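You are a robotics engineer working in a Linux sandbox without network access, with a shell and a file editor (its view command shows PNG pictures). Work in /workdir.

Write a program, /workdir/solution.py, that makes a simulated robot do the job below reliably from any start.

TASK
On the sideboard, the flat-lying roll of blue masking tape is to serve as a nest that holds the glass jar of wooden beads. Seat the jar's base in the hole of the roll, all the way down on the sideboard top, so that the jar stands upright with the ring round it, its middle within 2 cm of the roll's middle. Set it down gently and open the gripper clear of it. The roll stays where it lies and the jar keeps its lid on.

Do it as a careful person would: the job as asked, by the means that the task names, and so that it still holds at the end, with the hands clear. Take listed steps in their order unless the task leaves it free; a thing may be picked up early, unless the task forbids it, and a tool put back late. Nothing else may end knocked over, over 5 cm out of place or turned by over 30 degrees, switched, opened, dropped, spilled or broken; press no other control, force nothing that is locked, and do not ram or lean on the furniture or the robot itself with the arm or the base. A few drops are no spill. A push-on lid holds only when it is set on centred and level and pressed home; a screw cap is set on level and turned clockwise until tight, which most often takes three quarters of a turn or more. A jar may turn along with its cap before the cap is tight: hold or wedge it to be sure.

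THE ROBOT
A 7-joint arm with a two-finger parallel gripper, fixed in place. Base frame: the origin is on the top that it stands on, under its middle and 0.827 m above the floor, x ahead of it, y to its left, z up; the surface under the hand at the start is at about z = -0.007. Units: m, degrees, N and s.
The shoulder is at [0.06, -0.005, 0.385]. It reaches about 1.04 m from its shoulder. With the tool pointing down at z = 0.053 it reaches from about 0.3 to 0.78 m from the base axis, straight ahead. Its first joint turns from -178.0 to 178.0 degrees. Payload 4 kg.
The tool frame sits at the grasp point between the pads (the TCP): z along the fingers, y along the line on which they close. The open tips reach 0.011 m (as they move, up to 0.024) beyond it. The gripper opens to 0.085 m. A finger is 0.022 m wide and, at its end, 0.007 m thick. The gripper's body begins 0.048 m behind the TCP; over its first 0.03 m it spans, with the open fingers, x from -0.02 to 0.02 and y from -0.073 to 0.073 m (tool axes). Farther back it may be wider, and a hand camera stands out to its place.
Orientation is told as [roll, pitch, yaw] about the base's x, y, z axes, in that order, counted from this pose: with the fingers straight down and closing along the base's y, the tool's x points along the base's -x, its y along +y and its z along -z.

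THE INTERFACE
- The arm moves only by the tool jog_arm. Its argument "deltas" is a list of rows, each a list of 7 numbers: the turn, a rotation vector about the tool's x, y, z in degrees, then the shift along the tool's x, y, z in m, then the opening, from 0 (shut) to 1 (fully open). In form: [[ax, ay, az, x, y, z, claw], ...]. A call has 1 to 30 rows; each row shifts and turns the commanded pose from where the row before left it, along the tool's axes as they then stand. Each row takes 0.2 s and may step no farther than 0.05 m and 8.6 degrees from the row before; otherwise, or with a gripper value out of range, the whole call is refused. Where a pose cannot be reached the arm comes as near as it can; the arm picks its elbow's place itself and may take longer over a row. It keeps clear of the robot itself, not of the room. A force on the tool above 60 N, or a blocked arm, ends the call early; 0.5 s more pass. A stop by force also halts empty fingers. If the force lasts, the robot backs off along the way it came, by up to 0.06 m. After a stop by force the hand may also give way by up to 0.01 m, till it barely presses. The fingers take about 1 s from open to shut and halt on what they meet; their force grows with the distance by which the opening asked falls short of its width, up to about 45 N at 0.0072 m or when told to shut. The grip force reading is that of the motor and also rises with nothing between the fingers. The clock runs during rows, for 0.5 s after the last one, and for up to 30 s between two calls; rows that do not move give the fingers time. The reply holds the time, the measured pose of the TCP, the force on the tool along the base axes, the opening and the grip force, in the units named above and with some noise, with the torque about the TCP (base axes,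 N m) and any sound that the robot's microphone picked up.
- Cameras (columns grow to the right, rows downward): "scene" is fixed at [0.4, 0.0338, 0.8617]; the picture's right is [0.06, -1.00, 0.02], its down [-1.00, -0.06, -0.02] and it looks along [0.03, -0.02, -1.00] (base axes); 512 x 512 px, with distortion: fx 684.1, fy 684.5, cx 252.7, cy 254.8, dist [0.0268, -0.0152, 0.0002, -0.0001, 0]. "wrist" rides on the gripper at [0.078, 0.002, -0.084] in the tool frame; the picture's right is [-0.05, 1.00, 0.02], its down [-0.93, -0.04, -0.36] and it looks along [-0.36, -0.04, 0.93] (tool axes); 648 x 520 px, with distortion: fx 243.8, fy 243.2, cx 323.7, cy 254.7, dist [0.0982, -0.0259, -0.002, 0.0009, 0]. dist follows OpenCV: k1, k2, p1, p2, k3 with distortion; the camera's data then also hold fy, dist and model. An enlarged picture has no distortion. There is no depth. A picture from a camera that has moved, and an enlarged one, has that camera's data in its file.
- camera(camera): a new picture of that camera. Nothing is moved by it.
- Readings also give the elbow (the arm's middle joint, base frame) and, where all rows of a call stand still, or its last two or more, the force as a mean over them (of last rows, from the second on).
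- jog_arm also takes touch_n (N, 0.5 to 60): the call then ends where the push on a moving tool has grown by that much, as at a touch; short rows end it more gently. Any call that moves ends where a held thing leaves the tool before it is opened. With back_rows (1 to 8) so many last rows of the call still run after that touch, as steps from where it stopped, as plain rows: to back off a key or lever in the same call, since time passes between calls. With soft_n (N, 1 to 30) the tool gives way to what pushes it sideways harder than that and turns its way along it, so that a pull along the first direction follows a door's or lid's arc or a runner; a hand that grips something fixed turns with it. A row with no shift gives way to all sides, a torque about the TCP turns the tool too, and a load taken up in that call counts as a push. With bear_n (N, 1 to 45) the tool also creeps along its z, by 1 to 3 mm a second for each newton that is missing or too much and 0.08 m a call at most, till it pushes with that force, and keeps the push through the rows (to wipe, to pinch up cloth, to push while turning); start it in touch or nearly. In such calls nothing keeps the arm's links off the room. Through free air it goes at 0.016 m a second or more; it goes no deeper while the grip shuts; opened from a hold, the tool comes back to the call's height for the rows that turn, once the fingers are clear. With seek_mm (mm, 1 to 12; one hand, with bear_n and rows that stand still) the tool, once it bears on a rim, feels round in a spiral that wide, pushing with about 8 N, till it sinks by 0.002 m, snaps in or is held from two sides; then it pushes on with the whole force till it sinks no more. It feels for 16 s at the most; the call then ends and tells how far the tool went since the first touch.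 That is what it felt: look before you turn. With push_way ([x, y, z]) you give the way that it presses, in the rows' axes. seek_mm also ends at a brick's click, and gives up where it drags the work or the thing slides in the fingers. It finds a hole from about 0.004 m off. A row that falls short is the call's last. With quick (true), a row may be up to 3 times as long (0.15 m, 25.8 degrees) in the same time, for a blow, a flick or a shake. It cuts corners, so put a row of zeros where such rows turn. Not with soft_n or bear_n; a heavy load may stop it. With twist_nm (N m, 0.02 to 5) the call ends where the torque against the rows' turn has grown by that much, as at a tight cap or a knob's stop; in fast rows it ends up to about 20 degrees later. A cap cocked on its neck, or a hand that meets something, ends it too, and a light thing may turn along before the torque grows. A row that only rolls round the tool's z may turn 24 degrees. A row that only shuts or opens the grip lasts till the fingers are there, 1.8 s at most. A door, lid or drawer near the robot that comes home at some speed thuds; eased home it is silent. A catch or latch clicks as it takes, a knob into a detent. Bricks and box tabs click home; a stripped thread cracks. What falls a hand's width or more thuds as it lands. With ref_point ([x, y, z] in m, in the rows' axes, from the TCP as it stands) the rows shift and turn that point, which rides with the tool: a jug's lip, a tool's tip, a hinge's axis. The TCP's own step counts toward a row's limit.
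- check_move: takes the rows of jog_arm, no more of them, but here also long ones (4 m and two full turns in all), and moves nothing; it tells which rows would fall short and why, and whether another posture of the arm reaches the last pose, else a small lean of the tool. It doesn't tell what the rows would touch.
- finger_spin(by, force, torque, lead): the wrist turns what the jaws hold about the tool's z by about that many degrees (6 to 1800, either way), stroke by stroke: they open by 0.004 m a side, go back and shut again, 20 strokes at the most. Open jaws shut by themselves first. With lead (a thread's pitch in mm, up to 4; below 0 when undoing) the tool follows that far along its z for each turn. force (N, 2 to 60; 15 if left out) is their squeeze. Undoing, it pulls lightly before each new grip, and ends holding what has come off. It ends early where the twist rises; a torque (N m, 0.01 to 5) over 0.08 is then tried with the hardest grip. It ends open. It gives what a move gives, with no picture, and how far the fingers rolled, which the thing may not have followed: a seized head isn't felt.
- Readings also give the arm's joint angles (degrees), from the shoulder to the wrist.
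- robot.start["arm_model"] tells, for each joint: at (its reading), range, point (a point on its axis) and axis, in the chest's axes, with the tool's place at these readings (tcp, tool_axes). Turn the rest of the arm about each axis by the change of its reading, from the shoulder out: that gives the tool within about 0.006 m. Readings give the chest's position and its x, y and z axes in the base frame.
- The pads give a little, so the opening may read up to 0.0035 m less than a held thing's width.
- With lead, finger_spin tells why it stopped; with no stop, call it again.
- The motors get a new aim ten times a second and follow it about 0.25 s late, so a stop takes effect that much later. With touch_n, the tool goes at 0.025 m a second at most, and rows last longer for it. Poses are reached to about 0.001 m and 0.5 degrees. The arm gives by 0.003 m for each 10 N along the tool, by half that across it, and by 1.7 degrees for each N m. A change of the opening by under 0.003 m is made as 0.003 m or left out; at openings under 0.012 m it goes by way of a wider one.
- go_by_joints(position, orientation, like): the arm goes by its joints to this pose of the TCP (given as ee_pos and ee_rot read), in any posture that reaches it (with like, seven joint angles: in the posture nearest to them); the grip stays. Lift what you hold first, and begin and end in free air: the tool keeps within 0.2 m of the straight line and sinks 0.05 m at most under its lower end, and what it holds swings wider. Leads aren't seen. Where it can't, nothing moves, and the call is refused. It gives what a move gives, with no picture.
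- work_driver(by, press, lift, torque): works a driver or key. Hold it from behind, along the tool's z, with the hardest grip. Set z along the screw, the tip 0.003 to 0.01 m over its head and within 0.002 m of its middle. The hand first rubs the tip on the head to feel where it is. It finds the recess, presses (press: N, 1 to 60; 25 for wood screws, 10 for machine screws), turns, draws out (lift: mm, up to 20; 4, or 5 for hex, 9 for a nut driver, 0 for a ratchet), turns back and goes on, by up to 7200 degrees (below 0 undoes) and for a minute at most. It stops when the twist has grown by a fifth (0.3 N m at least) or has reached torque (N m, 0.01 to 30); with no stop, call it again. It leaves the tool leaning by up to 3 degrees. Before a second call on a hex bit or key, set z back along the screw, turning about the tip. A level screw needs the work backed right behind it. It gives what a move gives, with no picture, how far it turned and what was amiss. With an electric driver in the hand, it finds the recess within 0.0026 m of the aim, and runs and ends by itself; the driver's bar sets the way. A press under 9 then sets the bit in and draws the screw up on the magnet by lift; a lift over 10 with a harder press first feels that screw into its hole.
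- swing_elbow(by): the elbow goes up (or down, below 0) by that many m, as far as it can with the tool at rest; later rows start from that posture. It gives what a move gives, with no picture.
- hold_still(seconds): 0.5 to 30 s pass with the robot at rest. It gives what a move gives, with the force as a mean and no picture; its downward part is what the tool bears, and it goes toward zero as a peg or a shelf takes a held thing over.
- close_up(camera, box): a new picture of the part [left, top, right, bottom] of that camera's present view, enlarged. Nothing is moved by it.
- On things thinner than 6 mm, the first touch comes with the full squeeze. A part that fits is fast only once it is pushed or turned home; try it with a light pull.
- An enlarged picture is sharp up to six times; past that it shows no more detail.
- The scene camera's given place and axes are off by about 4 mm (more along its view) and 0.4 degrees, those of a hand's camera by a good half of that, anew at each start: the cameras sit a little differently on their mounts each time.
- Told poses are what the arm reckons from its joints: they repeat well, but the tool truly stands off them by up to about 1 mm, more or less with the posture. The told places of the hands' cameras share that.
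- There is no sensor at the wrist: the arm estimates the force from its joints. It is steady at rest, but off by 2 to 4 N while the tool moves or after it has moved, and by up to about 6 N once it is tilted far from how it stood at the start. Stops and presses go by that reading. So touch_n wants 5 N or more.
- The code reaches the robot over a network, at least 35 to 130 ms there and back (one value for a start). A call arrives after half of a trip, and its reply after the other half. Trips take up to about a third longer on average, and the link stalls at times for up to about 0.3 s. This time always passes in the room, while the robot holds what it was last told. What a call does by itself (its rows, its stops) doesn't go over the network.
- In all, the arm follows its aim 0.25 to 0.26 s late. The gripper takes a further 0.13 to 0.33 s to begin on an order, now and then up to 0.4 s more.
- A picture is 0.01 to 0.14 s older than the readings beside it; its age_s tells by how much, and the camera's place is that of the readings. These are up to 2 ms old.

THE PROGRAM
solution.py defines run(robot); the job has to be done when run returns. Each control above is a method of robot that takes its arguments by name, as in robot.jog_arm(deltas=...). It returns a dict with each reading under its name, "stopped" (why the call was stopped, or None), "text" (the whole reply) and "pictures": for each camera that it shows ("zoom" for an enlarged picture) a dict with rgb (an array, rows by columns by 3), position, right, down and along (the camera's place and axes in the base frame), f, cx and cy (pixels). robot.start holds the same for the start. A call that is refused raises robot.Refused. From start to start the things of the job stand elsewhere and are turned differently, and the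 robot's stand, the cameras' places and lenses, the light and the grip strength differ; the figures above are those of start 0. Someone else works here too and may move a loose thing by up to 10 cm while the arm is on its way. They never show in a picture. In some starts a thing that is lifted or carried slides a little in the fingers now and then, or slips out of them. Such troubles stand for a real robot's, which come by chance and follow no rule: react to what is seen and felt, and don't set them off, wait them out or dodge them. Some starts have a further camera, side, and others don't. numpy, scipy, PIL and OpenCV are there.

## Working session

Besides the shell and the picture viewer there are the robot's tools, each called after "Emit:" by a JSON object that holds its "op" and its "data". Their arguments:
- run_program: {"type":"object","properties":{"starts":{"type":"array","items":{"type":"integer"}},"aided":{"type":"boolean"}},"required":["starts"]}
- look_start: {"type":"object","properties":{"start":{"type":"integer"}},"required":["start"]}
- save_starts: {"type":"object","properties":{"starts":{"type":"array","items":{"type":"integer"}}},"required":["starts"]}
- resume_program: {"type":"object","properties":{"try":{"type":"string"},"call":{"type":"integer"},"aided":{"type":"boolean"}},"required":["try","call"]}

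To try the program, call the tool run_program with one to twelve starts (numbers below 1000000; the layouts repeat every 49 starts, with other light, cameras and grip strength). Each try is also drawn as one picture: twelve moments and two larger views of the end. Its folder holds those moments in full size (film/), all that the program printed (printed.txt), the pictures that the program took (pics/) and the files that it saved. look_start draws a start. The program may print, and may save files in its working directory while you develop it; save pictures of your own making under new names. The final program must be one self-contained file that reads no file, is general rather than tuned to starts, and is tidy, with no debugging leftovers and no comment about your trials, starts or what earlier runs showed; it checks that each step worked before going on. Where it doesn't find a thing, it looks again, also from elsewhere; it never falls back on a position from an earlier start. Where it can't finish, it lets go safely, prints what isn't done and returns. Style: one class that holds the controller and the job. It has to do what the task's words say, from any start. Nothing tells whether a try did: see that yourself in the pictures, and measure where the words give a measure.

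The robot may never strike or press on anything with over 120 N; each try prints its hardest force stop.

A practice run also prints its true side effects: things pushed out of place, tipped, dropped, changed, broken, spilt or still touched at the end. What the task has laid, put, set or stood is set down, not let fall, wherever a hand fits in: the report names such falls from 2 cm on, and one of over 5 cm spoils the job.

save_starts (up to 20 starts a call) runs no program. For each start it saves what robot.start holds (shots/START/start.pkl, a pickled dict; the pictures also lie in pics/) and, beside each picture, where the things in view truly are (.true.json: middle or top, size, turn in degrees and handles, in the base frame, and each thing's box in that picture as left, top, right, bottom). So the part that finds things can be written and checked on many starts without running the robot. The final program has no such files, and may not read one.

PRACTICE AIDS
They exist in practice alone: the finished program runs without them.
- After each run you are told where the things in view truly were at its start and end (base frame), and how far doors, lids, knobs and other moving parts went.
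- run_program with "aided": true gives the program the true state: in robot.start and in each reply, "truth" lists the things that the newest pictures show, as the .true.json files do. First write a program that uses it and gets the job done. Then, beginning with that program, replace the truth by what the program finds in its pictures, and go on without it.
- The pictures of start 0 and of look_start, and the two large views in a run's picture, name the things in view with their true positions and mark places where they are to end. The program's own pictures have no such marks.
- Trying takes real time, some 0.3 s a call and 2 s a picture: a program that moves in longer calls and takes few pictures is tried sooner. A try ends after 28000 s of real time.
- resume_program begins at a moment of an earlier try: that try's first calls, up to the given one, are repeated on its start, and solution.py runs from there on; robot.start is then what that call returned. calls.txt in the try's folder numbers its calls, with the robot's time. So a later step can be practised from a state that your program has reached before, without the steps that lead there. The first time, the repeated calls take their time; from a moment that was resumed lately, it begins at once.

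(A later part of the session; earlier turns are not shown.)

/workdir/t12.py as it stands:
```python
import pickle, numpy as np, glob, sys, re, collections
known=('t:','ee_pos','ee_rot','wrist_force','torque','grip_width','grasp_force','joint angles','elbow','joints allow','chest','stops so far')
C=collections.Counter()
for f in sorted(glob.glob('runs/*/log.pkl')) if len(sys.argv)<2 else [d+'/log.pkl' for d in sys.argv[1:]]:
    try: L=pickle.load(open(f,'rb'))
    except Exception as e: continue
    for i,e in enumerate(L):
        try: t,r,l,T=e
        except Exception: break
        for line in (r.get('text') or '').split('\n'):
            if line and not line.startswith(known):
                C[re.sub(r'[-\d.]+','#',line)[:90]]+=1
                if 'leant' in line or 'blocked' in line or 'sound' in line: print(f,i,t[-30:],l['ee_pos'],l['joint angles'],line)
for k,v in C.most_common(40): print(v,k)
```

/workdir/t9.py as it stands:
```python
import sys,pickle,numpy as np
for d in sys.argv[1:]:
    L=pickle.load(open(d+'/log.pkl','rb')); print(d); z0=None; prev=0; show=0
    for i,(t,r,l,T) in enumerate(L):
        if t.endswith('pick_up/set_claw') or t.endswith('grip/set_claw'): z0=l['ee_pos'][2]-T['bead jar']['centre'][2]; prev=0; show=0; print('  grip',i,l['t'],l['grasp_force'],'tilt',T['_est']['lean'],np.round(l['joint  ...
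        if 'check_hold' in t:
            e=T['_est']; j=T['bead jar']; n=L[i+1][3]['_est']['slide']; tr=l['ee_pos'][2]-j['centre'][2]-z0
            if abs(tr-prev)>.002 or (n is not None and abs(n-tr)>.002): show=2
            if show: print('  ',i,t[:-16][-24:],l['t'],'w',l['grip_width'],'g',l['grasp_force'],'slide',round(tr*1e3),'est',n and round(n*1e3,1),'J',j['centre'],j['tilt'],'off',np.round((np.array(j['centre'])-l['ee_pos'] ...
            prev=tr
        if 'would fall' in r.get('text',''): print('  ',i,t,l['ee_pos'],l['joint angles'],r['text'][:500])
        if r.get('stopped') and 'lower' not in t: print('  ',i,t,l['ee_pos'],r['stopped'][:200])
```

Emit:
{"op": "run_program", "data": {"starts": [1037,2019,3004,4034,5016,6046,7027,8009,9041,10024,11054,12035], "aided": true}}

```text
start 1037: the program ran to its end; ended at 95 s after 72 calls; force stops 0; side effects: none; picture: runs/025_start1037/film.png
truly, at the start (base frame, m): bead jar middle [0.378, 0.41, 0.046], turned -151.0 degrees; sideboard top top [0.157, 0.058, -0.009], turned -139.0 degrees; lid middle [0.378, 0.41, 0.103], turned -151.0 degrees; notions chest top right drawer middle [0.568, 0.299, 0.131], slid to 0.0 (shut 0.0, open 0.105); notions chest middle right drawer middle [0.568, 0.299, 0.074], slid to 0.0 (shut 0.0, open 0.105); notions chest top left drawer middle [0.654, 0.375, 0.131], slid to 0.0 (shut 0.0, open 0.105); notions chest middle [0.615, 0.333, 0.081], turned -49.0 degrees; small bowl middle [0.339, 0.234, 0.03], turned -104.0 degrees; kitchen scale tare button middle [0.309, 0.329, 0.009], slid to -0.0 (shut 0.0, open 0.002); notions chest bottom right drawer middle [0.568, 0.299, 0.017], slid to 0.0 (shut 0.0, open 0.105); kitchen scale middle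 [0.34, 0.236, 0.0], turned 166.0 degrees; notions chest middle left drawer middle [0.654, 0.375, 0.074], slid to 0.0 (shut 0.0, open 0.105); masking tape middle [0.563, 0.485, 0.003], turned -49.0 degrees; notions chest bottom left drawer middle [0.654, 0.375, 0.017], slid to 0.0 (shut 0.0, open 0.105)
truly, at the end (base frame, m): bead jar middle [0.563, 0.485, 0.046], turned -134.0 degrees; sideboard top top [0.157, 0.058, -0.009], turned -139.0 degrees; lid middle [0.563, 0.485, 0.103], turned -134.0 degrees; notions chest top right drawer middle [0.568, 0.299, 0.131], slid to 0.0 (shut 0.0, open 0.105); notions chest top left drawer middle [0.654, 0.375, 0.131], slid to 0.0 (shut 0.0, open 0.105); notions chest middle right drawer middle [0.568, 0.299, 0.074], slid to 0.0 (shut 0.0, open 0.105); notions chest middle [0.615, 0.333, 0.081], turned -49.0 degrees; notions chest middle left drawer middle [0.654, 0.375, 0.074], slid to 0.0 (shut 0.0, open 0.105); masking tape middle [0.563, 0.485, 0.003], turned -49.0 degrees; notions chest bottom right drawer middle [0.568, 0.299, 0.017], slid to 0.0 (shut 0.0, open 0.105); notions chest bottom left drawer middle [0.654, 0.375, 0.017], slid to 0.0 (shut 0.0, open 0.105); kitchen scale tare button middle [0.309, 0.329, 0.009], slid to -0.0 (shut 0.0, open 0.002); small bowl middle [0.339, 0.234, 0.03], turned -104.0 degrees; kitchen scale middle [0.34, 0.236, 0.0], turned 166.0 degrees
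truly, parts that move: notions chest top right drawer slides from 0 (shut) to 105 (open) mm: 0 at the start, 0 to 0 on the way, 0 at the end; notions chest middle right drawer slides from 0 (shut) to 105 (open) mm: 0 at the start, 0 to 0 on the way, 0 at the end; notions chest top left drawer slides from 0 (shut) to 105 (open) mm: 0 at the start, 0 to 0 on the way, 0 at the end; kitchen scale tare button slides from 0 (shut) to 2 (open) mm: -0 at the start, -0 to -0 on the way, -0 at the end; notions chest bottom right drawer slides from 0 (shut) to 105 (open) mm: 0 at the start, 0 to 0 on the way, 0 at the end; notions chest middle left drawer slides from 0 (shut) to 105 (open) mm: 0 at the start, 0 to 0 on the way, 0 at the end; notions chest bottom left drawer slides from 0 (shut) to 105 (open) mm: 0 at the start, 0 to 0 on the way, 0 at the end; left sideboard door turns from 0 (shut) to 108 (open) degrees: 0 at the start, 0 to 0 on the way, 0 at the end
Done: the jar stands in the roll, 1 mm off its middle.

start 2019: the program ran to its end; ended at 170 s after 118 calls; force stops 0; side effects: none; picture: runs/025_start2019/film.png
truly, at the start (base frame, m): bead jar middle [0.621, 0.11, 0.057], turned 55.0 degrees; sideboard top top [0.16, -0.084, -0.002], turned -178.0 degrees; small bowl middle [0.417, -0.168, 0.04], turned -96.0 degrees; kitchen scale tare button middle [0.37, -0.072, 0.018], slid to -0.0 (shut 0.0, open 0.002); kitchen scale middle [0.417, -0.166, 0.007], turned 174.0 degrees; notions chest top right drawer middle [0.667, -0.161, 0.149], slid to 0.0 (shut 0.0, open 0.113); woven sample cloth middle [0.149, -0.065, -0.001], its own corners [[0.269, 0.095, -0.001], [0.021, 0.087, -0.001], [0.03, -0.222, -0.001], [0.278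, -0.214, -0.001]], 100% lying open; notions chest middle right drawer middle [0.667, -0.161, 0.087], slid to 0.0 (shut 0.0, open 0.113); notions chest bottom right drawer middle [0.667, -0.161, 0.025], slid to 0.0 (shut 0.0, open 0.113); lid middle [0.621, 0.11, 0.118], turned 55.0 degrees; notions chest middle [0.73, -0.165, 0.095], turned -88.0 degrees
truly, at the end (base frame, m): bead jar middle [0.707, -0.007, 0.057], turned 13.0 degrees; sideboard top top [0.16, -0.084, -0.002], turned -178.0 degrees; lid middle [0.707, -0.007, 0.118], turned 13.0 degrees; notions chest top right drawer middle [0.667, -0.161, 0.149], slid to 0.0 (shut 0.0, open 0.113); notions chest top left drawer middle [0.792, -0.156, 0.149], slid to 0.0 (shut 0.0, open 0.113); notions chest middle right drawer middle [0.667, -0.161, 0.087], slid to 0.0 (shut 0.0, open 0.113); notions chest middle [0.73, -0.165, 0.095], turned -88.0 degrees; masking tape middle [0.707, -0.008, 0.011], turned -88.0 degrees; notions chest middle left drawer middle [0.792, -0.156, 0.087], slid to 0.0 (shut 0.0, open 0.113); notions chest bottom right drawer middle [0.667, -0.161, 0.025], slid to 0.0 (shut 0.0, open 0.113); notions chest bottom left drawer middle [0.792, -0.156, 0.025], slid to 0.0 (shut 0.0, open 0.113); small bowl middle [0.417, -0.168, 0.04], turned -96.0 degrees; kitchen scale tare button middle [0.37, -0.072, 0.018], slid to -0.0 (shut 0.0, open 0.002); kitchen scale middle [0.417, -0.166, 0.007], turned 174.0 degrees
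truly, parts that move: kitchen scale tare button slides from 0 (shut) to 2 (open) mm: -0 at the start, -0 to -0 on the way, -0 at the end; notions chest top right drawer slides from 0 (shut) to 113 (open) mm: 0 at the start, 0 to 0 on the way, 0 at the end; notions chest middle right drawer slides from 0 (shut) to 113 (open) mm: 0 at the start, 0 to 0 on the way, 0 at the end; notions chest bottom right drawer slides from 0 (shut) to 113 (open) mm: 0 at the start, 0 to 0 on the way, 0 at the end; notions chest top left drawer slides from 0 (shut) to 113 (open) mm: 0 at the start, 0 to 0 on the way, 0 at the end; notions chest middle left drawer slides from 0 (shut) to 113 (open) mm: 0 at the start, 0 to 0 on the way, 0 at the end; notions chest bottom left drawer slides from 0 (shut) to 113 (open) mm: 0 at the start, 0 to 0 on the way, 0 at the end; left sideboard door turns from 0 (shut) to 108 (open) degrees: 0 at the start, 0 to 0 on the way, 0 at the end
Setback: the jar has slipped in the fingers.
Done: the jar stands in the roll, 2 mm off its middle.

start 3004: the program ran to its end; ended at 94 s after 73 calls; force stops 0; side effects: none; picture: runs/025_start3004/film.png
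truly, at the start (base frame, m): bead jar middle [0.385, 0.029, 0.055], turned -106.0 degrees; sideboard top top [0.131, -0.115, -0.004], turned 179.0 degrees; lid middle [0.385, 0.029, 0.117], turned -106.0 degrees; notions chest top right drawer middle [0.632, -0.21, 0.147], slid to 0.0 (shut 0.0, open 0.114); masking tape middle [0.533, 0.022, 0.009], turned -91.0 degrees; notions chest middle right drawer middle [0.632, -0.21, 0.085], slid to 0.0 (shut 0.0, open 0.114); notions chest top left drawer middle [0.757, -0.205, 0.147], slid to 0.0 (shut 0.0, open 0.114); notions chest middle [0.695, -0.214, 0.093], turned -88.0 degrees; notions chest bottom right drawer middle [0.632, -0.21, 0.023], slid to 0.0 (shut 0.0, open 0.114); notions chest middle left drawer middle [0.757, -0.205, 0.085], slid to 0.0 (shut 0.0, open 0.114); small bowl middle [0.398, -0.221, 0.038], turned -86.0 degrees; kitchen scale tare button middle [0.336, -0.134, 0.016], slid to -0.0 (shut 0.0, open 0.002); notions chest bottom left drawer middle [0.757, -0.205, 0.023], slid to 0.0 (shut 0.0, open 0.114); kitchen scale middle [0.398, -0.218, 0.005], turned -176.0 degrees
truly, at the end (base frame, m): bead jar middle [0.533, 0.022, 0.055], turned -108.0 degrees; sideboard top top [0.131, -0.115, -0.004], turned 179.0 degrees; lid middle [0.533, 0.022, 0.117], turned -108.0 degrees; masking tape middle [0.533, 0.022, 0.009], turned -91.0 degrees; notions chest top right drawer middle [0.632, -0.21, 0.147], slid to 0.0 (shut 0.0, open 0.114); notions chest middle right drawer middle [0.632, -0.21, 0.085], slid to 0.0 (shut 0.0, open 0.114); notions chest top left drawer middle [0.757, -0.205, 0.147], slid to 0.0 (shut 0.0, open 0.114); notions chest middle [0.695, -0.214, 0.093], turned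 -88.0 degrees; kitchen scale tare button middle [0.336, -0.134, 0.016], slid to -0.0 (shut 0.0, open 0.002); notions chest bottom right drawer middle [0.632, -0.21, 0.023], slid to 0.0 (shut 0.0, open 0.114); small bowl middle [0.398, -0.221, 0.038], turned -86.0 degrees; notions chest middle left drawer middle [0.757, -0.205, 0.085], slid to 0.0 (shut 0.0, open 0.114); kitchen scale middle [0.398, -0.218, 0.005], turned -176.0 degrees; notions chest bottom left drawer middle [0.757, -0.205, 0.023], slid to 0.0 (shut 0.0, open 0.114)
truly, parts that move: notions chest top right drawer slides from 0 (shut) to 114 (open) mm: 0 at the start, 0 to 0 on the way, 0 at the end; notions chest middle right drawer slides from 0 (shut) to 114 (open) mm: 0 at the start, 0 to 0 on the way, 0 at the end; notions chest top left drawer slides from 0 (shut) to 114 (open) mm: 0 at the start, 0 to 0 on the way, 0 at the end; notions chest bottom right drawer slides from 0 (shut) to 114 (open) mm: 0 at the start, 0 to 0 on the way, 0 at the end; notions chest middle left drawer slides from 0 (shut) to 114 (open) mm: 0 at the start, 0 to 0 on the way, 0 at the end; kitchen scale tare button slides from 0 (shut) to 2 (open) mm: -0 at the start, -0 to -0 on the way, -0 at the end; notions chest bottom left drawer slides from 0 (shut) to 114 (open) mm: 0 at the start, 0 to 0 on the way, 0 at the end; top sideboard drawer slides from 0 (shut) to 318 (open) mm: 0 at the start, 0 to 0 on the way, 0 at the end
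Done: the jar stands in the roll, 1 mm off its middle.

start 4034: the program ran to its end; ended at 113 s after 76 calls; force stops 0; side effects: none; picture: runs/025_start4034/film.png
truly, at the start (base frame, m): bead jar middle [0.3, -0.007, 0.051], turned 17.0 degrees; sideboard top top [0.104, -0.039, -0.008], turned 175.0 degrees; notions chest top right drawer middle [0.604, -0.151, 0.144], slid to 0.0 (shut 0.0, open 0.114); notions chest middle right drawer middle [0.604, -0.151, 0.081], slid to 0.0 (shut 0.0, open 0.114); notions chest top left drawer middle [0.729, -0.146, 0.144], slid to 0.0 (shut 0.0, open 0.114); notions chest middle [0.667, -0.155, 0.089], turned -88.0 degrees; notions chest bottom right drawer middle [0.604, -0.151, 0.019], slid to 0.0 (shut 0.0, open 0.114); notions chest middle left drawer middle [0.729, -0.146, 0.081], slid to 0.0 (shut 0.0, open 0.114); lid middle [0.3, -0.007, 0.113], turned 17.0 degrees; masking tape middle [0.582, 0.063, 0.005], turned -95.0 degrees; notions chest bottom left drawer middle [0.729, -0.146, 0.019], slid to 0.0 (shut 0.0, open 0.114); small bowl middle [0.361, -0.19, 0.034], turned -95.0 degrees; kitchen scale tare button middle [0.313, -0.093, 0.011], slid to -0.0 (shut 0.0, open 0.002); kitchen scale middle [0.361, -0.188, 0.001], turned 175.0 degrees
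truly, at the end (base frame, m): bead jar middle [0.581, 0.063, 0.051], turned 26.0 degrees; sideboard top top [0.104, -0.039, -0.008], turned 175.0 degrees; lid middle [0.581, 0.063, 0.113], turned 26.0 degrees; notions chest top right drawer middle [0.604, -0.151, 0.144], slid to 0.0 (shut 0.0, open 0.114); masking tape middle [0.582, 0.063, 0.005], turned -95.0 degrees; notions chest top left drawer middle [0.729, -0.146, 0.144], slid to 0.0 (shut 0.0, open 0.114); notions chest middle right drawer middle [0.604, -0.151, 0.081], slid to 0.0 (shut 0.0, open 0.114); notions chest middle [0.667, -0.155, 0.089], turned -88.0 degrees; notions chest middle left drawer middle [0.729, -0.146, 0.081], slid to 0.0 (shut 0.0, open 0.114); notions chest bottom right drawer middle [0.604, -0.151, 0.019], slid to 0.0 (shut 0.0, open 0.114); notions chest bottom left drawer middle [0.729, -0.146, 0.019], slid to 0.0 (shut 0.0, open 0.114); kitchen scale tare button middle [0.313, -0.093, 0.011], slid to -0.0 (shut 0.0, open 0.002); small bowl middle [0.361, -0.19, 0.034], turned -95.0 degrees
truly, parts that move: notions chest top right drawer slides from 0 (shut) to 114 (open) mm: 0 at the start, 0 to 0 on the way, 0 at the end; notions chest middle right drawer slides from 0 (shut) to 114 (open) mm: 0 at the start, 0 to 0 on the way, 0 at the end; notions chest top left drawer slides from 0 (shut) to 114 (open) mm: 0 at the start, 0 to 0 on the way, 0 at the end; notions chest bottom right drawer slides from 0 (shut) to 114 (open) mm: 0 at the start, 0 to 0 on the way, 0 at the end; notions chest middle left drawer slides from 0 (shut) to 114 (open) mm: 0 at the start, 0 to 0 on the way, 0 at the end; notions chest bottom left drawer slides from 0 (shut) to 114 (open) mm: 0 at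 the start, 0 to 0 on the way, 0 at the end; kitchen scale tare button slides from 0 (shut) to 2 (open) mm: -0 at the start, -0 to -0 on the way, -0 at the end; top sideboard drawer slides from 0 (shut) to 320 (open) mm: 0 at the start, 0 to 0 on the way, 0 at the end
Done: the jar stands in the roll, 1 mm off its middle.

start 5016: the program ran to its end; ended at 106 s after 77 calls; force stops 0; side effects: none; picture: runs/025_start5016/film.png
truly, at the start (base frame, m): bead jar middle [0.316, 0.133, 0.053], turned -36.0 degrees; sideboard top top [0.108, -0.038, -0.007], turned -179.0 degrees; notions chest top right drawer middle [0.625, -0.127, 0.147], slid to 0.0 (shut 0.0, open 0.116); lid middle [0.316, 0.133, 0.116], turned -36.0 degrees; notions chest middle right drawer middle [0.625, -0.127, 0.084], slid to 0.0 (shut 0.0, open 0.116); masking tape middle [0.753, 0.043, 0.006], turned -89.0 degrees; notions chest top left drawer middle [0.752, -0.124, 0.147], slid to 0.0 (shut 0.0, open 0.116); notions chest middle [0.689, -0.132, 0.092], turned -89.0 degrees; notions chest bottom right drawer middle [0.625, -0.127, 0.021], slid to 0.0 (shut 0.0, open 0.116); notions chest middle left drawer middle [0.752, -0.124, 0.084], slid to 0.0 (shut 0.0, open 0.116); kitchen scale tare button middle [0.359, -0.049, 0.013], slid to -0.0 (shut 0.0, open 0.002); small bowl middle [0.423, -0.138, 0.036], turned -86.0 degrees; notions chest bottom left drawer middle [0.752, -0.124, 0.021], slid to 0.0 (shut 0.0, open 0.116); kitchen scale middle [0.423, -0.136, 0.002], turned -176.0 degrees
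truly, at the end (base frame, m): bead jar middle [0.751, 0.042, 0.053], turned -40.0 degrees; sideboard top top [0.108, -0.038, -0.007], turned -179.0 degrees; lid middle [0.751, 0.042, 0.116], turned -40.0 degrees; notions chest top right drawer middle [0.625, -0.127, 0.147], slid to 0.0 (shut 0.0, open 0.116); notions chest top left drawer middle [0.752, -0.124, 0.147], slid to 0.0 (shut 0.0, open 0.116); notions chest middle [0.689, -0.132, 0.092], turned -89.0 degrees; notions chest middle right drawer middle [0.625, -0.127, 0.084], slid to 0.0 (shut 0.0, open 0.116); notions chest middle left drawer middle [0.752, -0.124, 0.084], slid to 0.0 (shut 0.0, open 0.116); masking tape middle [0.753, 0.043, 0.006], turned -89.0 degrees; notions chest bottom right drawer middle [0.625, -0.127, 0.021], slid to 0.0 (shut 0.0, open 0.116); notions chest bottom left drawer middle [0.752, -0.124, 0.021], slid to 0.0 (shut 0.0, open 0.116); small bowl middle [0.423, -0.138, 0.036], turned -86.0 degrees; kitchen scale middle [0.423, -0.136, 0.002], turned -176.0 degrees; kitchen scale tare button middle [0.359, -0.049, 0.013], slid to -0.0 (shut 0.0, open 0.002)
truly, parts that move: notions chest top right drawer slides from 0 (shut) to 116 (open) mm: 0 at the start, 0 to 0 on the way, 0 at the end; notions chest middle right drawer slides from 0 (shut) to 116 (open) mm: 0 at the start, 0 to 0 on the way, 0 at the end; notions chest top left drawer slides from 0 (shut) to 116 (open) mm: 0 at the start, 0 to 0 on the way, 0 at the end; notions chest bottom right drawer slides from 0 (shut) to 116 (open) mm: 0 at the start, 0 to 0 on the way, 0 at the end; notions chest middle left drawer slides from 0 (shut) to 116 (open) mm: 0 at the start, 0 to 0 on the way, 0 at the end; kitchen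 scale tare button slides from 0 (shut) to 2 (open) mm: -0 at the start, -0 to -0 on the way, -0 at the end; notions chest bottom left drawer slides from 0 (shut) to 116 (open) mm: 0 at the start, 0 to 0 on the way, 0 at the end; top sideboard drawer slides from 0 (shut) to 324 (open) mm: 0 at the start, 0 to 0 on the way, 0 at the end
Done: the jar stands in the roll, 2 mm off its middle.

start 6046: the program ran to its end; ended at 110 s after 74 calls; force stops 0; side effects: none; picture: runs/025_start6046/film.png
truly, at the start (base frame, m): bead jar middle [0.468, 0.006, 0.054], turned -118.0 degrees; sideboard top top [0.172, -0.095, -0.005], turned 179.0 degrees; lid middle [0.468, 0.006, 0.116], turned -118.0 degrees; notions chest top right drawer middle [0.658, -0.195, 0.147], slid to 0.0 (shut 0.0, open 0.114); notions chest middle right drawer middle [0.658, -0.195, 0.084], slid to 0.0 (shut 0.0, open 0.114); small bowl middle [0.405, -0.169, 0.037], turned -107.0 degrees; notions chest middle [0.719, -0.21, 0.092], turned -98.0 degrees; notions chest top left drawer middle [0.782, -0.213, 0.147], slid to 0.0 (shut 0.0, open 0.114); notions chest bottom right drawer middle [0.658, -0.195, 0.022], slid to 0.0 (shut 0.0, open 0.114); masking tape middle [0.68, -0.037, 0.007], turned -91.0 degrees; kitchen scale tare button middle [0.378, -0.065, 0.014], slid to -0.0 (shut 0.0, open 0.002); kitchen scale middle [0.406, -0.167, 0.004], turned 163.0 degrees; notions chest middle left drawer middle [0.782, -0.213, 0.084], slid to 0.0 (shut 0.0, open 0.114); notions chest bottom left drawer middle [0.782, -0.213, 0.022], slid to 0.0 (shut 0.0, open 0.114)
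truly, at the end (base frame, m): bead jar middle [0.678, -0.037, 0.054], turned -123.0 degrees; sideboard top top [0.172, -0.095, -0.005], turned 179.0 degrees; lid middle [0.678, -0.037, 0.116], turned -123.0 degrees; notions chest top right drawer middle [0.658, -0.195, 0.147], slid to 0.0 (shut 0.0, open 0.114); notions chest top left drawer middle [0.782, -0.213, 0.147], slid to 0.0 (shut 0.0, open 0.114); notions chest middle right drawer middle [0.658, -0.195, 0.084], slid to 0.0 (shut 0.0, open 0.114); masking tape middle [0.68, -0.037, 0.007], turned -91.0 degrees; notions chest middle [0.719, -0.21, 0.092], turned -98.0 degrees; notions chest middle left drawer middle [0.782, -0.213, 0.084], slid to 0.0 (shut 0.0, open 0.114); notions chest bottom right drawer middle [0.658, -0.195, 0.022], slid to 0.0 (shut 0.0, open 0.114); notions chest bottom left drawer middle [0.782, -0.213, 0.022], slid to 0.0 (shut 0.0, open 0.114); small bowl middle [0.405, -0.169, 0.037], turned -107.0 degrees; kitchen scale tare button middle [0.378, -0.065, 0.014], slid to -0.0 (shut 0.0, open 0.002); kitchen scale middle [0.406, -0.167, 0.004], turned 163.0 degrees
truly, parts that move: notions chest top right drawer slides from 0 (shut) to 114 (open) mm: 0 at the start, 0 to 0 on the way, 0 at the end; notions chest middle right drawer slides from 0 (shut) to 114 (open) mm: 0 at the start, 0 to 0 on the way, 0 at the end; notions chest top left drawer slides from 0 (shut) to 114 (open) mm: 0 at the start, 0 to 0 on the way, 0 at the end; notions chest bottom right drawer slides from 0 (shut) to 114 (open) mm: 0 at the start, 0 to 0 on the way, 0 at the end; kitchen scale tare button slides from 0 (shut) to 2 (open) mm: -0 at the start, -0 to -0 on the way, -0 at the end; notions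 chest middle left drawer slides from 0 (shut) to 114 (open) mm: 0 at the start, 0 to 0 on the way, 0 at the end; notions chest bottom left drawer slides from 0 (shut) to 114 (open) mm: 0 at the start, 0 to 0 on the way, 0 at the end; top sideboard drawer slides from 0 (shut) to 319 (open) mm: 0 at the start, 0 to 0 on the way, 0 at the end
Done: the jar stands in the roll, 2 mm off its middle.

start 7027: the program ran to its end; ended at 89 s after 68 calls; force stops 0; side effects: none; picture: runs/025_start7027/film.png
truly, at the start (base frame, m): bead jar middle [0.42, 0.129, 0.053], turned -116.0 degrees; sideboard top top [0.119, -0.033, -0.001], turned -178.0 degrees; lid middle [0.42, 0.129, 0.108], turned -116.0 degrees; kitchen scale tare button middle [0.358, 0.007, 0.017], slid to -0.0 (shut 0.0, open 0.002); masking tape middle [0.58, 0.056, 0.011], turned -88.0 degrees; small bowl middle [0.408, -0.076, 0.038], turned -90.0 degrees; notions chest top right drawer middle [0.576, -0.107, 0.136], slid to 0.0 (shut 0.0, open 0.102); kitchen scale middle [0.408, -0.074, 0.008], turned 180.0 degrees; notions chest middle right drawer middle [0.576, -0.107, 0.08], slid to 0.0 (shut 0.0, open 0.102)
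truly, at the end (base frame, m): bead jar middle [0.58, 0.057, 0.053], turned -130.0 degrees; sideboard top top [0.119, -0.033, -0.001], turned -178.0 degrees; lid middle [0.58, 0.057, 0.108], turned -130.0 degrees; notions chest top right drawer middle [0.576, -0.107, 0.136], slid to 0.0 (shut 0.0, open 0.102); notions chest top left drawer middle [0.689, -0.104, 0.136], slid to 0.0 (shut 0.0, open 0.102); masking tape middle [0.58, 0.056, 0.011], turned -88.0 degrees; notions chest middle right drawer middle [0.576, -0.107, 0.08], slid to 0.0 (shut 0.0, open 0.102); notions chest middle [0.633, -0.111, 0.087], turned -88.0 degrees; notions chest middle left drawer middle [0.689, -0.104, 0.08], slid to 0.0 (shut 0.0, open 0.102); notions chest bottom right drawer middle [0.576, -0.107, 0.024], slid to 0.0 (shut 0.0, open 0.102); small bowl middle [0.408, -0.076, 0.038], turned -90.0 degrees; notions chest bottom left drawer middle [0.689, -0.104, 0.024], slid to 0.0 (shut 0.0, open 0.102); kitchen scale tare button middle [0.358, 0.007, 0.017], slid to -0.0 (shut 0.0, open 0.002); kitchen scale middle [0.408, -0.074, 0.008], turned 180.0 degrees
truly, parts that move: kitchen scale tare button slides from 0 (shut) to 2 (open) mm: -0 at the start, -0 to -0 on the way, -0 at the end; notions chest top right drawer slides from 0 (shut) to 102 (open) mm: 0 at the start, 0 to 0 on the way, 0 at the end; notions chest middle right drawer slides from 0 (shut) to 102 (open) mm: 0 at the start, 0 to 0 on the way, 0 at the end; notions chest top left drawer slides from 0 (shut) to 102 (open) mm: 0 at the start, 0 to 0 on the way, 0 at the end; notions chest middle left drawer slides from 0 (shut) to 102 (open) mm: 0 at the start, 0 to 0 on the way, 0 at the end; notions chest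 bottom right drawer slides from 0 (shut) to 102 (open) mm: 0 at the start, 0 to 0 on the way, 0 at the end; notions chest bottom left drawer slides from 0 (shut) to 102 (open) mm: 0 at the start, 0 to 0 on the way, 0 at the end; top sideboard drawer slides from 0 (shut) to 286 (open) mm: 0 at the start, 0 to 0 on the way, 0 at the end
Done: the jar stands in the roll, 0 mm off its middle.

start 8009: the program ran to its end; ended at 166 s after 119 calls; force stops 0; side effects: none; picture: runs/025_start8009/film.png
truly, at the start (base frame, m): bead jar middle [0.434, 0.06, 0.055], turned -73.0 degrees; sideboard top top [0.16, -0.077, -0.001], turned 176.0 degrees; notions chest top right drawer middle [0.623, -0.198, 0.14], slid to 0.0 (shut 0.0, open 0.106); notions chest middle right drawer middle [0.623, -0.198, 0.083], slid to 0.0 (shut 0.0, open 0.106); small bowl middle [0.417, -0.182, 0.039], turned -107.0 degrees; notions chest middle [0.681, -0.207, 0.09], turned -94.0 degrees; kitchen scale middle [0.418, -0.18, 0.008], turned 163.0 degrees; notions chest bottom right drawer middle [0.623, -0.198, 0.025], slid to 0.0 (shut 0.0, open 0.106); notions chest top left drawer middle [0.739, -0.205, 0.14], slid to 0.0 (shut 0.0, open 0.106); kitchen scale tare button middle [0.392, -0.085, 0.018], slid to -0.0 (shut 0.0, open 0.002); notions chest middle left drawer middle [0.739, -0.205, 0.083], slid to 0.0 (shut 0.0, open 0.106); lid middle [0.434, 0.06, 0.112], turned -73.0 degrees; masking tape middle [0.61, -0.043, 0.011], turned -94.0 degrees; notions chest bottom left drawer middle [0.739, -0.205, 0.025], slid to 0.0 (shut 0.0, open 0.106)
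truly, at the end (base frame, m): bead jar middle [0.61, -0.043, 0.055], turned -87.0 degrees; sideboard top top [0.16, -0.077, -0.001], turned 176.0 degrees; lid middle [0.61, -0.043, 0.112], turned -87.0 degrees; notions chest top right drawer middle [0.623, -0.198, 0.14], slid to 0.0 (shut 0.0, open 0.106); notions chest top left drawer middle [0.739, -0.205, 0.14], slid to 0.0 (shut 0.0, open 0.106); notions chest middle right drawer middle [0.623, -0.198, 0.083], slid to 0.0 (shut 0.0, open 0.106); masking tape middle [0.61, -0.043, 0.011], turned -94.0 degrees; notions chest middle [0.681, -0.207, 0.09], turned -94.0 degrees; notions chest middle left drawer middle [0.739, -0.205, 0.083], slid to 0.0 (shut 0.0, open 0.106); notions chest bottom right drawer middle [0.623, -0.198, 0.025], slid to 0.0 (shut 0.0, open 0.106); notions chest bottom left drawer middle [0.739, -0.205, 0.025], slid to 0.0 (shut 0.0, open 0.106); kitchen scale tare button middle [0.392, -0.085, 0.018], slid to -0.0 (shut 0.0, open 0.002); small bowl middle [0.417, -0.182, 0.039], turned -107.0 degrees; kitchen scale middle [0.418, -0.18, 0.008], turned 163.0 degrees
truly, parts that move: notions chest top right drawer slides from 0 (shut) to 106 (open) mm: 0 at the start, 0 to 0 on the way, 0 at the end; notions chest middle right drawer slides from 0 (shut) to 106 (open) mm: 0 at the start, 0 to 0 on the way, 0 at the end; notions chest bottom right drawer slides from 0 (shut) to 106 (open) mm: 0 at the start, 0 to 0 on the way, 0 at the end; notions chest top left drawer slides from 0 (shut) to 106 (open) mm: 0 at the start, 0 to 0 on the way, 0 at the end; kitchen scale tare button slides from 0 (shut) to 2 (open) mm: -0 at the start, -0 to -0 on the way, -0 at the end; notions chest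 middle left drawer slides from 0 (shut) to 106 (open) mm: 0 at the start, 0 to 0 on the way, 0 at the end; notions chest bottom left drawer slides from 0 (shut) to 106 (open) mm: 0 at the start, 0 to 0 on the way, 0 at the end; top sideboard drawer slides from 0 (shut) to 296 (open) mm: 0 at the start, 0 to 0 on the way, 0 at the end
Setback: the jar has slipped in the fingers.
Done: the jar stands in the roll, 1 mm off its middle.

start 9041: the program ran to its end; ended at 95 s after 72 calls; force stops 0; side effects: none; picture: runs/025_start9041/film.png
truly, at the start (base frame, m): bead jar middle [0.438, 0.085, 0.047], turned -175.0 degrees; sideboard top top [0.141, -0.055, -0.009], turned -176.0 degrees; lid middle [0.438, 0.085, 0.105], turned -175.0 degrees; masking tape middle [0.603, 0.109, 0.003], turned -86.0 degrees; notions chest top right drawer middle [0.623, -0.113, 0.134], slid to 0.0 (shut 0.0, open 0.107); kitchen scale tare button middle [0.364, -0.017, 0.009], slid to -0.0 (shut 0.0, open 0.002); notions chest middle right drawer middle [0.623, -0.113, 0.075], slid to 0.0 (shut 0.0, open 0.107); small bowl middle [0.38, -0.117, 0.031], turned -113.0 degrees; notions chest middle [0.683, -0.115, 0.082], turned -86.0 degrees; notions chest top left drawer middle [0.741, -0.105, 0.134], slid to 0.0 (shut 0.0, open 0.107); notions chest bottom right drawer middle [0.623, -0.113, 0.017], slid to 0.0 (shut 0.0, open 0.107); kitchen scale middle [0.381, -0.115, 0.0], turned 157.0 degrees; notions chest middle left drawer middle [0.741, -0.105, 0.075], slid to 0.0 (shut 0.0, open 0.107); notions chest bottom left drawer middle [0.741, -0.105, 0.017], slid to 0.0 (shut 0.0, open 0.107)
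truly, at the end (base frame, m): bead jar middle [0.603, 0.109, 0.047], turned -177.0 degrees; sideboard top top [0.141, -0.055, -0.009], turned -176.0 degrees; lid middle [0.603, 0.109, 0.105], turned -177.0 degrees; masking tape middle [0.603, 0.109, 0.003], turned -86.0 degrees; notions chest top right drawer middle [0.623, -0.113, 0.134], slid to 0.0 (shut 0.0, open 0.107); notions chest top left drawer middle [0.741, -0.105, 0.134], slid to 0.0 (shut 0.0, open 0.107); notions chest middle right drawer middle [0.623, -0.113, 0.075], slid to 0.0 (shut 0.0, open 0.107); notions chest middle [0.683, -0.115, 0.082], turned -86.0 degrees; notions chest middle left drawer middle [0.741, -0.105, 0.075], slid to 0.0 (shut 0.0, open 0.107); notions chest bottom right drawer middle [0.623, -0.113, 0.017], slid to 0.0 (shut 0.0, open 0.107); kitchen scale tare button middle [0.364, -0.017, 0.009], slid to -0.0 (shut 0.0, open 0.002); notions chest bottom left drawer middle [0.741, -0.105, 0.017], slid to 0.0 (shut 0.0, open 0.107); small bowl middle [0.38, -0.117, 0.031], turned -113.0 degrees; kitchen scale middle [0.381, -0.115, 0.0], turned 157.0 degrees
truly, parts that move: notions chest top right drawer slides from 0 (shut) to 107 (open) mm: 0 at the start, 0 to 0 on the way, 0 at the end; kitchen scale tare button slides from 0 (shut) to 2 (open) mm: -0 at the start, -0 to -0 on the way, -0 at the end; notions chest middle right drawer slides from 0 (shut) to 107 (open) mm: 0 at the start, 0 to 0 on the way, 0 at the end; notions chest top left drawer slides from 0 (shut) to 107 (open) mm: 0 at the start, 0 to 0 on the way, 0 at the end; notions chest bottom right drawer slides from 0 (shut) to 107 (open) mm: 0 at the start, 0 to 0 on the way, 0 at the end; notions chest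 middle left drawer slides from 0 (shut) to 107 (open) mm: 0 at the start, 0 to 0 on the way, 0 at the end; notions chest bottom left drawer slides from 0 (shut) to 107 (open) mm: 0 at the start, 0 to 0 on the way, 0 at the end; top sideboard drawer slides from 0 (shut) to 300 (open) mm: 0 at the start, 0 to 0 on the way, 0 at the end
Done: the jar stands in the roll, 1 mm off its middle.

start 10024: the program ran to its end; ended at 98 s after 77 calls; force stops 0; side effects: none; picture: runs/025_start10024/film.png
truly, at the start (base frame, m): bead jar middle [0.349, 0.036, 0.053], turned 55.0 degrees; sideboard top top [0.108, -0.1, -0.001], turned 174.0 degrees; lid middle [0.349, 0.036, 0.108], turned 55.0 degrees; masking tape middle [0.585, -0.061, 0.011], turned -96.0 degrees; notions chest top left drawer middle [0.654, -0.21, 0.136], slid to 0.0 (shut 0.0, open 0.102); notions chest top right drawer middle [0.543, -0.227, 0.136], slid to 0.0 (shut 0.0, open 0.102); notions chest middle left drawer middle [0.654, -0.21, 0.08], slid to 0.0 (shut 0.0, open 0.102); notions chest middle right drawer middle [0.543, -0.227, 0.08], slid to 0.0 (shut 0.0, open 0.102); notions chest middle [0.6, -0.224, 0.087], turned -81.0 degrees; notions chest bottom left drawer middle [0.654, -0.21, 0.024], slid to 0.0 (shut 0.0, open 0.102); notions chest bottom right drawer middle [0.543, -0.227, 0.024], slid to 0.0 (shut 0.0, open 0.102); kitchen scale tare button middle [0.295, -0.152, 0.017], slid to -0.0 (shut 0.0, open 0.002)
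truly, at the end (base frame, m): bead jar middle [0.584, -0.058, 0.053], turned 48.0 degrees; sideboard top top [0.108, -0.1, -0.001], turned 174.0 degrees; lid middle [0.584, -0.058, 0.108], turned 48.0 degrees; notions chest top left drawer middle [0.654, -0.21, 0.136], slid to 0.0 (shut 0.0, open 0.102); notions chest top right drawer middle [0.543, -0.227, 0.136], slid to 0.0 (shut 0.0, open 0.102); masking tape middle [0.585, -0.061, 0.011], turned -96.0 degrees; notions chest middle left drawer middle [0.654, -0.21, 0.08], slid to 0.0 (shut 0.0, open 0.102); notions chest middle [0.6, -0.224, 0.087], turned -81.0 degrees; notions chest middle right drawer middle [0.543, -0.227, 0.08], slid to 0.0 (shut 0.0, open 0.102); notions chest bottom left drawer middle [0.654, -0.21, 0.024], slid to 0.0 (shut 0.0, open 0.102); notions chest bottom right drawer middle [0.543, -0.227, 0.024], slid to 0.0 (shut 0.0, open 0.102); small bowl middle [0.338, -0.238, 0.037], turned -96.0 degrees; kitchen scale tare button middle [0.295, -0.152, 0.017], slid to -0.0 (shut 0.0, open 0.002); kitchen scale middle [0.338, -0.236, 0.008], turned 174.0 degrees
truly, parts that move: notions chest top left drawer slides from 0 (shut) to 102 (open) mm: 0 at the start, 0 to 0 on the way, 0 at the end; notions chest top right drawer slides from 0 (shut) to 102 (open) mm: 0 at the start, 0 to 0 on the way, 0 at the end; notions chest middle left drawer slides from 0 (shut) to 102 (open) mm: 0 at the start, 0 to 0 on the way, 0 at the end; notions chest middle right drawer slides from 0 (shut) to 102 (open) mm: 0 at the start, 0 to 0 on the way, 0 at the end; notions chest bottom left drawer slides from 0 (shut) to 102 (open) mm: 0 at the start, 0 to 0 on the way, 0 at the end; notions chest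 bottom right drawer slides from 0 (shut) to 102 (open) mm: 0 at the start, 0 to 0 on the way, 0 at the end; kitchen scale tare button slides from 0 (shut) to 2 (open) mm: -0 at the start, -0 to -0 on the way, -0 at the end; top sideboard drawer slides from 0 (shut) to 286 (open) mm: 0 at the start, 0 to 0 on the way, 0 at the end
Done: the jar stands in the roll, 3 mm off its middle.

start 11054: the program ran to its end; ended at 101 s after 76 calls; force stops 0; side effects: none; picture: runs/025_start11054/film.png
truly, at the start (base frame, m): bead jar middle [0.468, 0.023, 0.047], turned -179.0 degrees; sideboard top top [0.136, -0.106, -0.006], turned 176.0 degrees; lid middle [0.468, 0.023, 0.101], turned -179.0 degrees; kitchen scale tare button middle [0.355, -0.081, 0.011], slid to -0.0 (shut 0.0, open 0.002); small bowl middle [0.394, -0.169, 0.031], turned -98.0 degrees; masking tape middle [0.718, -0.053, 0.005], turned -94.0 degrees; notions chest top right drawer middle [0.58, -0.223, 0.129], slid to 0.0 (shut 0.0, open 0.101); kitchen scale middle [0.394, -0.167, 0.002], turned 172.0 degrees; notions chest middle right drawer middle [0.58, -0.223, 0.073], slid to 0.0 (shut 0.0, open 0.101)
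truly, at the end (base frame, m): bead jar middle [0.719, -0.053, 0.047], turned 174.0 degrees; sideboard top top [0.136, -0.106, -0.006], turned 176.0 degrees; lid middle [0.719, -0.053, 0.101], turned 174.0 degrees; notions chest top left drawer middle [0.691, -0.23, 0.129], slid to 0.0 (shut 0.0, open 0.101); notions chest top right drawer middle [0.58, -0.223, 0.129], slid to 0.0 (shut 0.0, open 0.101); masking tape middle [0.718, -0.053, 0.005], turned -94.0 degrees; notions chest middle left drawer middle [0.691, -0.23, 0.073], slid to 0.0 (shut 0.0, open 0.101); notions chest middle [0.635, -0.232, 0.08], turned -94.0 degrees; notions chest middle right drawer middle [0.58, -0.223, 0.073], slid to 0.0 (shut 0.0, open 0.101); notions chest bottom left drawer middle [0.691, -0.23, 0.018], slid to 0.0 (shut 0.0, open 0.101); notions chest bottom right drawer middle [0.58, -0.223, 0.018], slid to 0.0 (shut 0.0, open 0.101); small bowl middle [0.394, -0.169, 0.031], turned -98.0 degrees; kitchen scale middle [0.394, -0.167, 0.002], turned 172.0 degrees; kitchen scale tare button middle [0.355, -0.081, 0.011], slid to -0.0 (shut 0.0, open 0.002)
truly, parts that move: kitchen scale tare button slides from 0 (shut) to 2 (open) mm: -0 at the start, -0 to -0 on the way, -0 at the end; notions chest top right drawer slides from 0 (shut) to 101 (open) mm: 0 at the start, 0 to 0 on the way, 0 at the end; notions chest middle right drawer slides from 0 (shut) to 101 (open) mm: 0 at the start, 0 to 0 on the way, 0 at the end; notions chest top left drawer slides from 0 (shut) to 101 (open) mm: 0 at the start, 0 to 0 on the way, 0 at the end; notions chest middle left drawer slides from 0 (shut) to 101 (open) mm: 0 at the start, 0 to 0 on the way, 0 at the end; notions chest bottom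 left drawer slides from 0 (shut) to 101 (open) mm: 0 at the start, 0 to 0 on the way, 0 at the end; notions chest bottom right drawer slides from 0 (shut) to 101 (open) mm: 0 at the start, 0 to 0 on the way, 0 at the end; top sideboard drawer slides from 0 (shut) to 284 (open) mm: 0 at the start, 0 to 0 on the way, 0 at the end
Done: the jar stands in the roll, 1 mm off its middle.

start 12035: the program ran to its end; ended at 111 s after 78 calls; force stops 0; side effects: none; picture: runs/025_start12035/film.png
truly, at the start (base frame, m): bead jar middle [0.389, 0.065, 0.056], turned -22.0 degrees; sideboard top top [0.117, -0.116, -0.005], turned -178.0 degrees; small bowl middle [0.43, -0.154, 0.039], turned -75.0 degrees; kitchen scale tare button middle [0.349, -0.08, 0.015], slid to -0.0 (shut 0.0, open 0.002); kitchen scale middle [0.429, -0.152, 0.005], turned -165.0 degrees; lid middle [0.389, 0.065, 0.119], turned -22.0 degrees; notions chest top right drawer middle [0.637, -0.194, 0.15], slid to 0.0 (shut 0.0, open 0.116); woven sample cloth middle [0.105, -0.096, -0.004], its own corners [[0.228, 0.069, -0.004], [-0.026, 0.06, -0.004], [-0.016, -0.257, -0.004], [0.238, -0.248, -0.004]], 100% lying open; notions chest middle right drawer middle [0.637, -0.194, 0.087], slid to 0.0 (shut 0.0, open 0.116); notions chest bottom right drawer middle [0.637, -0.194, 0.023], slid to 0.0 (shut 0.0, open 0.116); notions chest middle [0.701, -0.198, 0.094], turned -88.0 degrees
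truly, at the end (base frame, m): bead jar middle [0.749, -0.028, 0.056], turned -31.0 degrees; sideboard top top [0.117, -0.116, -0.005], turned -178.0 degrees; lid middle [0.749, -0.028, 0.119], turned -31.0 degrees; notions chest top right drawer middle [0.637, -0.194, 0.15], slid to 0.0 (shut 0.0, open 0.116); notions chest top left drawer middle [0.764, -0.189, 0.15], slid to 0.0 (shut 0.0, open 0.116); notions chest middle [0.701, -0.198, 0.094], turned -88.0 degrees; notions chest middle right drawer middle [0.637, -0.194, 0.087], slid to 0.0 (shut 0.0, open 0.116); notions chest middle left drawer middle [0.764, -0.189, 0.087], slid to 0.0 (shut 0.0, open 0.116); masking tape middle [0.747, -0.028, 0.008], turned -88.0 degrees; notions chest bottom right drawer middle [0.637, -0.194, 0.023], slid to 0.0 (shut 0.0, open 0.116); notions chest bottom left drawer middle [0.764, -0.189, 0.023], slid to 0.0 (shut 0.0, open 0.116); small bowl middle [0.43, -0.154, 0.039], turned -75.0 degrees; kitchen scale middle [0.429, -0.152, 0.005], turned -165.0 degrees; kitchen scale tare button middle [0.349, -0.08, 0.015], slid to -0.0 (shut 0.0, open 0.002)
truly, parts that move: kitchen scale tare button slides from 0 (shut) to 2 (open) mm: -0 at the start, -0 to -0 on the way, -0 at the end; notions chest top right drawer slides from 0 (shut) to 116 (open) mm: 0 at the start, 0 to 0 on the way, 0 at the end; notions chest middle right drawer slides from 0 (shut) to 116 (open) mm: 0 at the start, 0 to 0 on the way, 0 at the end; notions chest bottom right drawer slides from 0 (shut) to 116 (open) mm: 0 at the start, 0 to 0 on the way, 0 at the end; notions chest top left drawer slides from 0 (shut) to 116 (open) mm: 0 at the start, 0 to 0 on the way, 0 at the end; notions chest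 middle left drawer slides from 0 (shut) to 116 (open) mm: 0 at the start, 0 to 0 on the way, 0 at the end; notions chest bottom left drawer slides from 0 (shut) to 116 (open) mm: 0 at the start, 0 to 0 on the way, 0 at the end; top sideboard drawer slides from 0 (shut) to 325 (open) mm: 0 at the start, 0 to 0 on the way, 0 at the end
Done: the jar stands in the roll, 3 mm off its middle.
```

```bash
cd /workdir && python t9.py runs/025*; python t12.py runs/025*; python t15.py core runs/025*
```

```text
runs/025_start10024
  grip 34 54.9 86.9 tilt 72.0 [  70   81    8  114 -128  -56   -6]
runs/025_start1037
  grip 33 53.5 37.7 tilt 72.0 [  86   87    5   64 -126  -83   28]
runs/025_start11054
  grip 33 55.4 45.3 tilt 72.0 [  52   81    9  100 -119  -64    4]
runs/025_start12035
  grip 35 64.5 71.5 tilt 72.0 [  69   80   10  110 -124  -58   -3]
runs/025_start2019
  grip 33 61.5 26.5 tilt 72.0 [  48   83   11   73 -116  -70   27]
   38 pt/seat/carry/keep_aloft 63.9 w 0.0705 g 11.9 slide 38 est 40.3 J [0.619, 0.114, 0.058] 1 off [-0.9  1.6]
   40 attempt/stand_down/lower 65.3 w 0.0705 g 26.3 slide 38 est None J [0.619, 0.113, 0.058] 1 off [-0.8  0.9]
  grip 78 127.2 26.6 tilt 72.0 [ 50  80  12  91 -97 -61  11]
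runs/025_start3004
  grip 33 53.3 50.7 tilt 72.0 [  64   81   10  110 -126  -57   -3]
runs/025_start4034
  grip 33 66.4 72.3 tilt 72.0 [  69   82    9  118 -134  -51   -8]
runs/025_start5016
  grip 34 57.2 22.1 tilt 72.0 [  81   79    6  104 -138  -65    2]
runs/025_start6046
  grip 33 64.6 47.5 tilt 72.0 [  50   79    9  101 -119  -64    4]
runs/025_start7027
  grip 32 50.3 20.8 tilt 72.0 [  71   80    9  104 -120  -62    2]
runs/025_start8009
  grip 33 61.4 52.7 tilt 72.0 [  62   81   10  104 -122  -61    2]
   40 pt/seat/carry/keep_aloft 65.6 w 0.0673 g 52.5 slide 38 est 39.5 J [0.523, 0.007, 0.056] 3 off [ 1.9 -4.3]
   42 attempt/stand_down/lower 67.0 w 0.0673 g 52.5 slide 38 est None J [0.522, 0.007, 0.056] 3 off [ 0.9 -4.4]
  grip 82 127.0 52.3 tilt 72.0 [  45   81    9   92 -117  -67   11]
runs/025_start9041
  grip 33 53.2 45.2 tilt 72.0 [  65   80   10  103 -121  -61    3]
444 taken
32 mean force: [#, #, #]
28 every row is in reach
14 stopped in row #: the force on the tool changed by as much as was asked; the commanded pos
025_start10024 find [0.89 0.9  0.91] check_jar [1.7 1.3 2.  1.4 1.6 0.9] hold max 2.4 share min 0.23 blue [0.61 0.51] w [0.9] low [0.] glimpse 0.45 dz -1.5
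025_start1037 find [0.88 0.88 0.9 ] check_jar [5.3 3.6 4.4 4.5 5.3 5.5] hold max 0.5 share min 0.25 blue [0.85 0.64] w [0.8] low [0.1] glimpse 0.46 dz -1.4
025_start11054 find [0.85 0.9  0.92] check_jar [2.  2.7 1.9 2.2 2.2 2.3] hold max 0.4 share min 0.28 blue [0.7  0.58] w [0.1] low [-0.1] glimpse 0.52 dz -0.5
025_start12035 find [0.86 0.88 0.93] check_jar [1.4 1.1 2.1 2.2 1.3 1. ] hold max 0.8 share min 0.17 blue [0.76 0.6 ] w [-0.7] low [-0.8] glimpse 0.56 dz -1.5
025_start2019 find [0.83 0.89 0.92] check_jar [2.9 3.9 1.8 1.8 2.9 2.9 2.5 3.2 1.7 1.4 2.4 2.4] hold max 3.2 share min 0.24 blue [0.94 0.67] w [-0.5 -0.3] low [-1.7  0.8] glimpse 0.46 dz 0.1
025_start3004 find [0.81 0.85 0.86] check_jar [2.3 2.6 0.3 0.6 2.1 2. ] hold max 1.2 share min 0.27 blue [0.83 0.68] w [-0.6] low [-0.1] glimpse 0.43 dz 0.1
025_start4034 find [0.88 0.89 0.9 ] check_jar [0.2 0.8 1.3 0.6 0.9 1.1] hold max 0.7 share min 0.23 blue [0.72 0.58] w [0.4] low [0.2] glimpse 0.48 dz -1.6
025_start5016 find [0.85 0.85 0.9 ] check_jar [4.3 4.1 3.9 3.5 1.9 0.9] hold max 1.0 share min 0.27 blue [0.72 0.51] w [-0.7] low [1.1] glimpse 0.49 dz -1.0
025_start6046 find [0.92 0.92 0.93] check_jar [0.4 0.5 2.  1.3 0.3 0.7] hold max 0.9 share min 0.26 blue [0.78 0.63] w [-0.6] low [-0.3] glimpse 0.46 dz -0.5
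025_start7027 find [0.84 0.86 0.86] check_jar [3.1 2.9 2.  2.6 2.9 2.6] hold max 0.6 share min 0.31 blue [0.77 0.57] w [0.4] low [-0.1] glimpse 0.50 dz -1.0
025_start8009 find [0.93 0.93 0.93] check_jar [4.6 5.8 5.5 5.3 5.1 5.4 5.  5.7 5.1 4.9 4.9 5.1] hold max 4.0 share min 0.29 blue [0.83 0.4 ] w [-0.3  0.1] low [-0.7  0.5] glimpse 0.52 dz -0.9
025_start9041 find [0.84 0.89 0.89] check_jar [1.6 1.4 1.7 1.5 1.6 1.6] hold max 0.4 share min 0.21 blue [0.73 0.58] w [-0.2] low [-0.] glimpse 0.45 dz -0.2
```

```bash
cd /workdir && cp core.py solution.py && grep -n -i -E "truth|pickle|open\(|debug|trial|imwrite" solution.py; wc -l solution.py; python -c "import solution"
```

```text
874 solution.py
```

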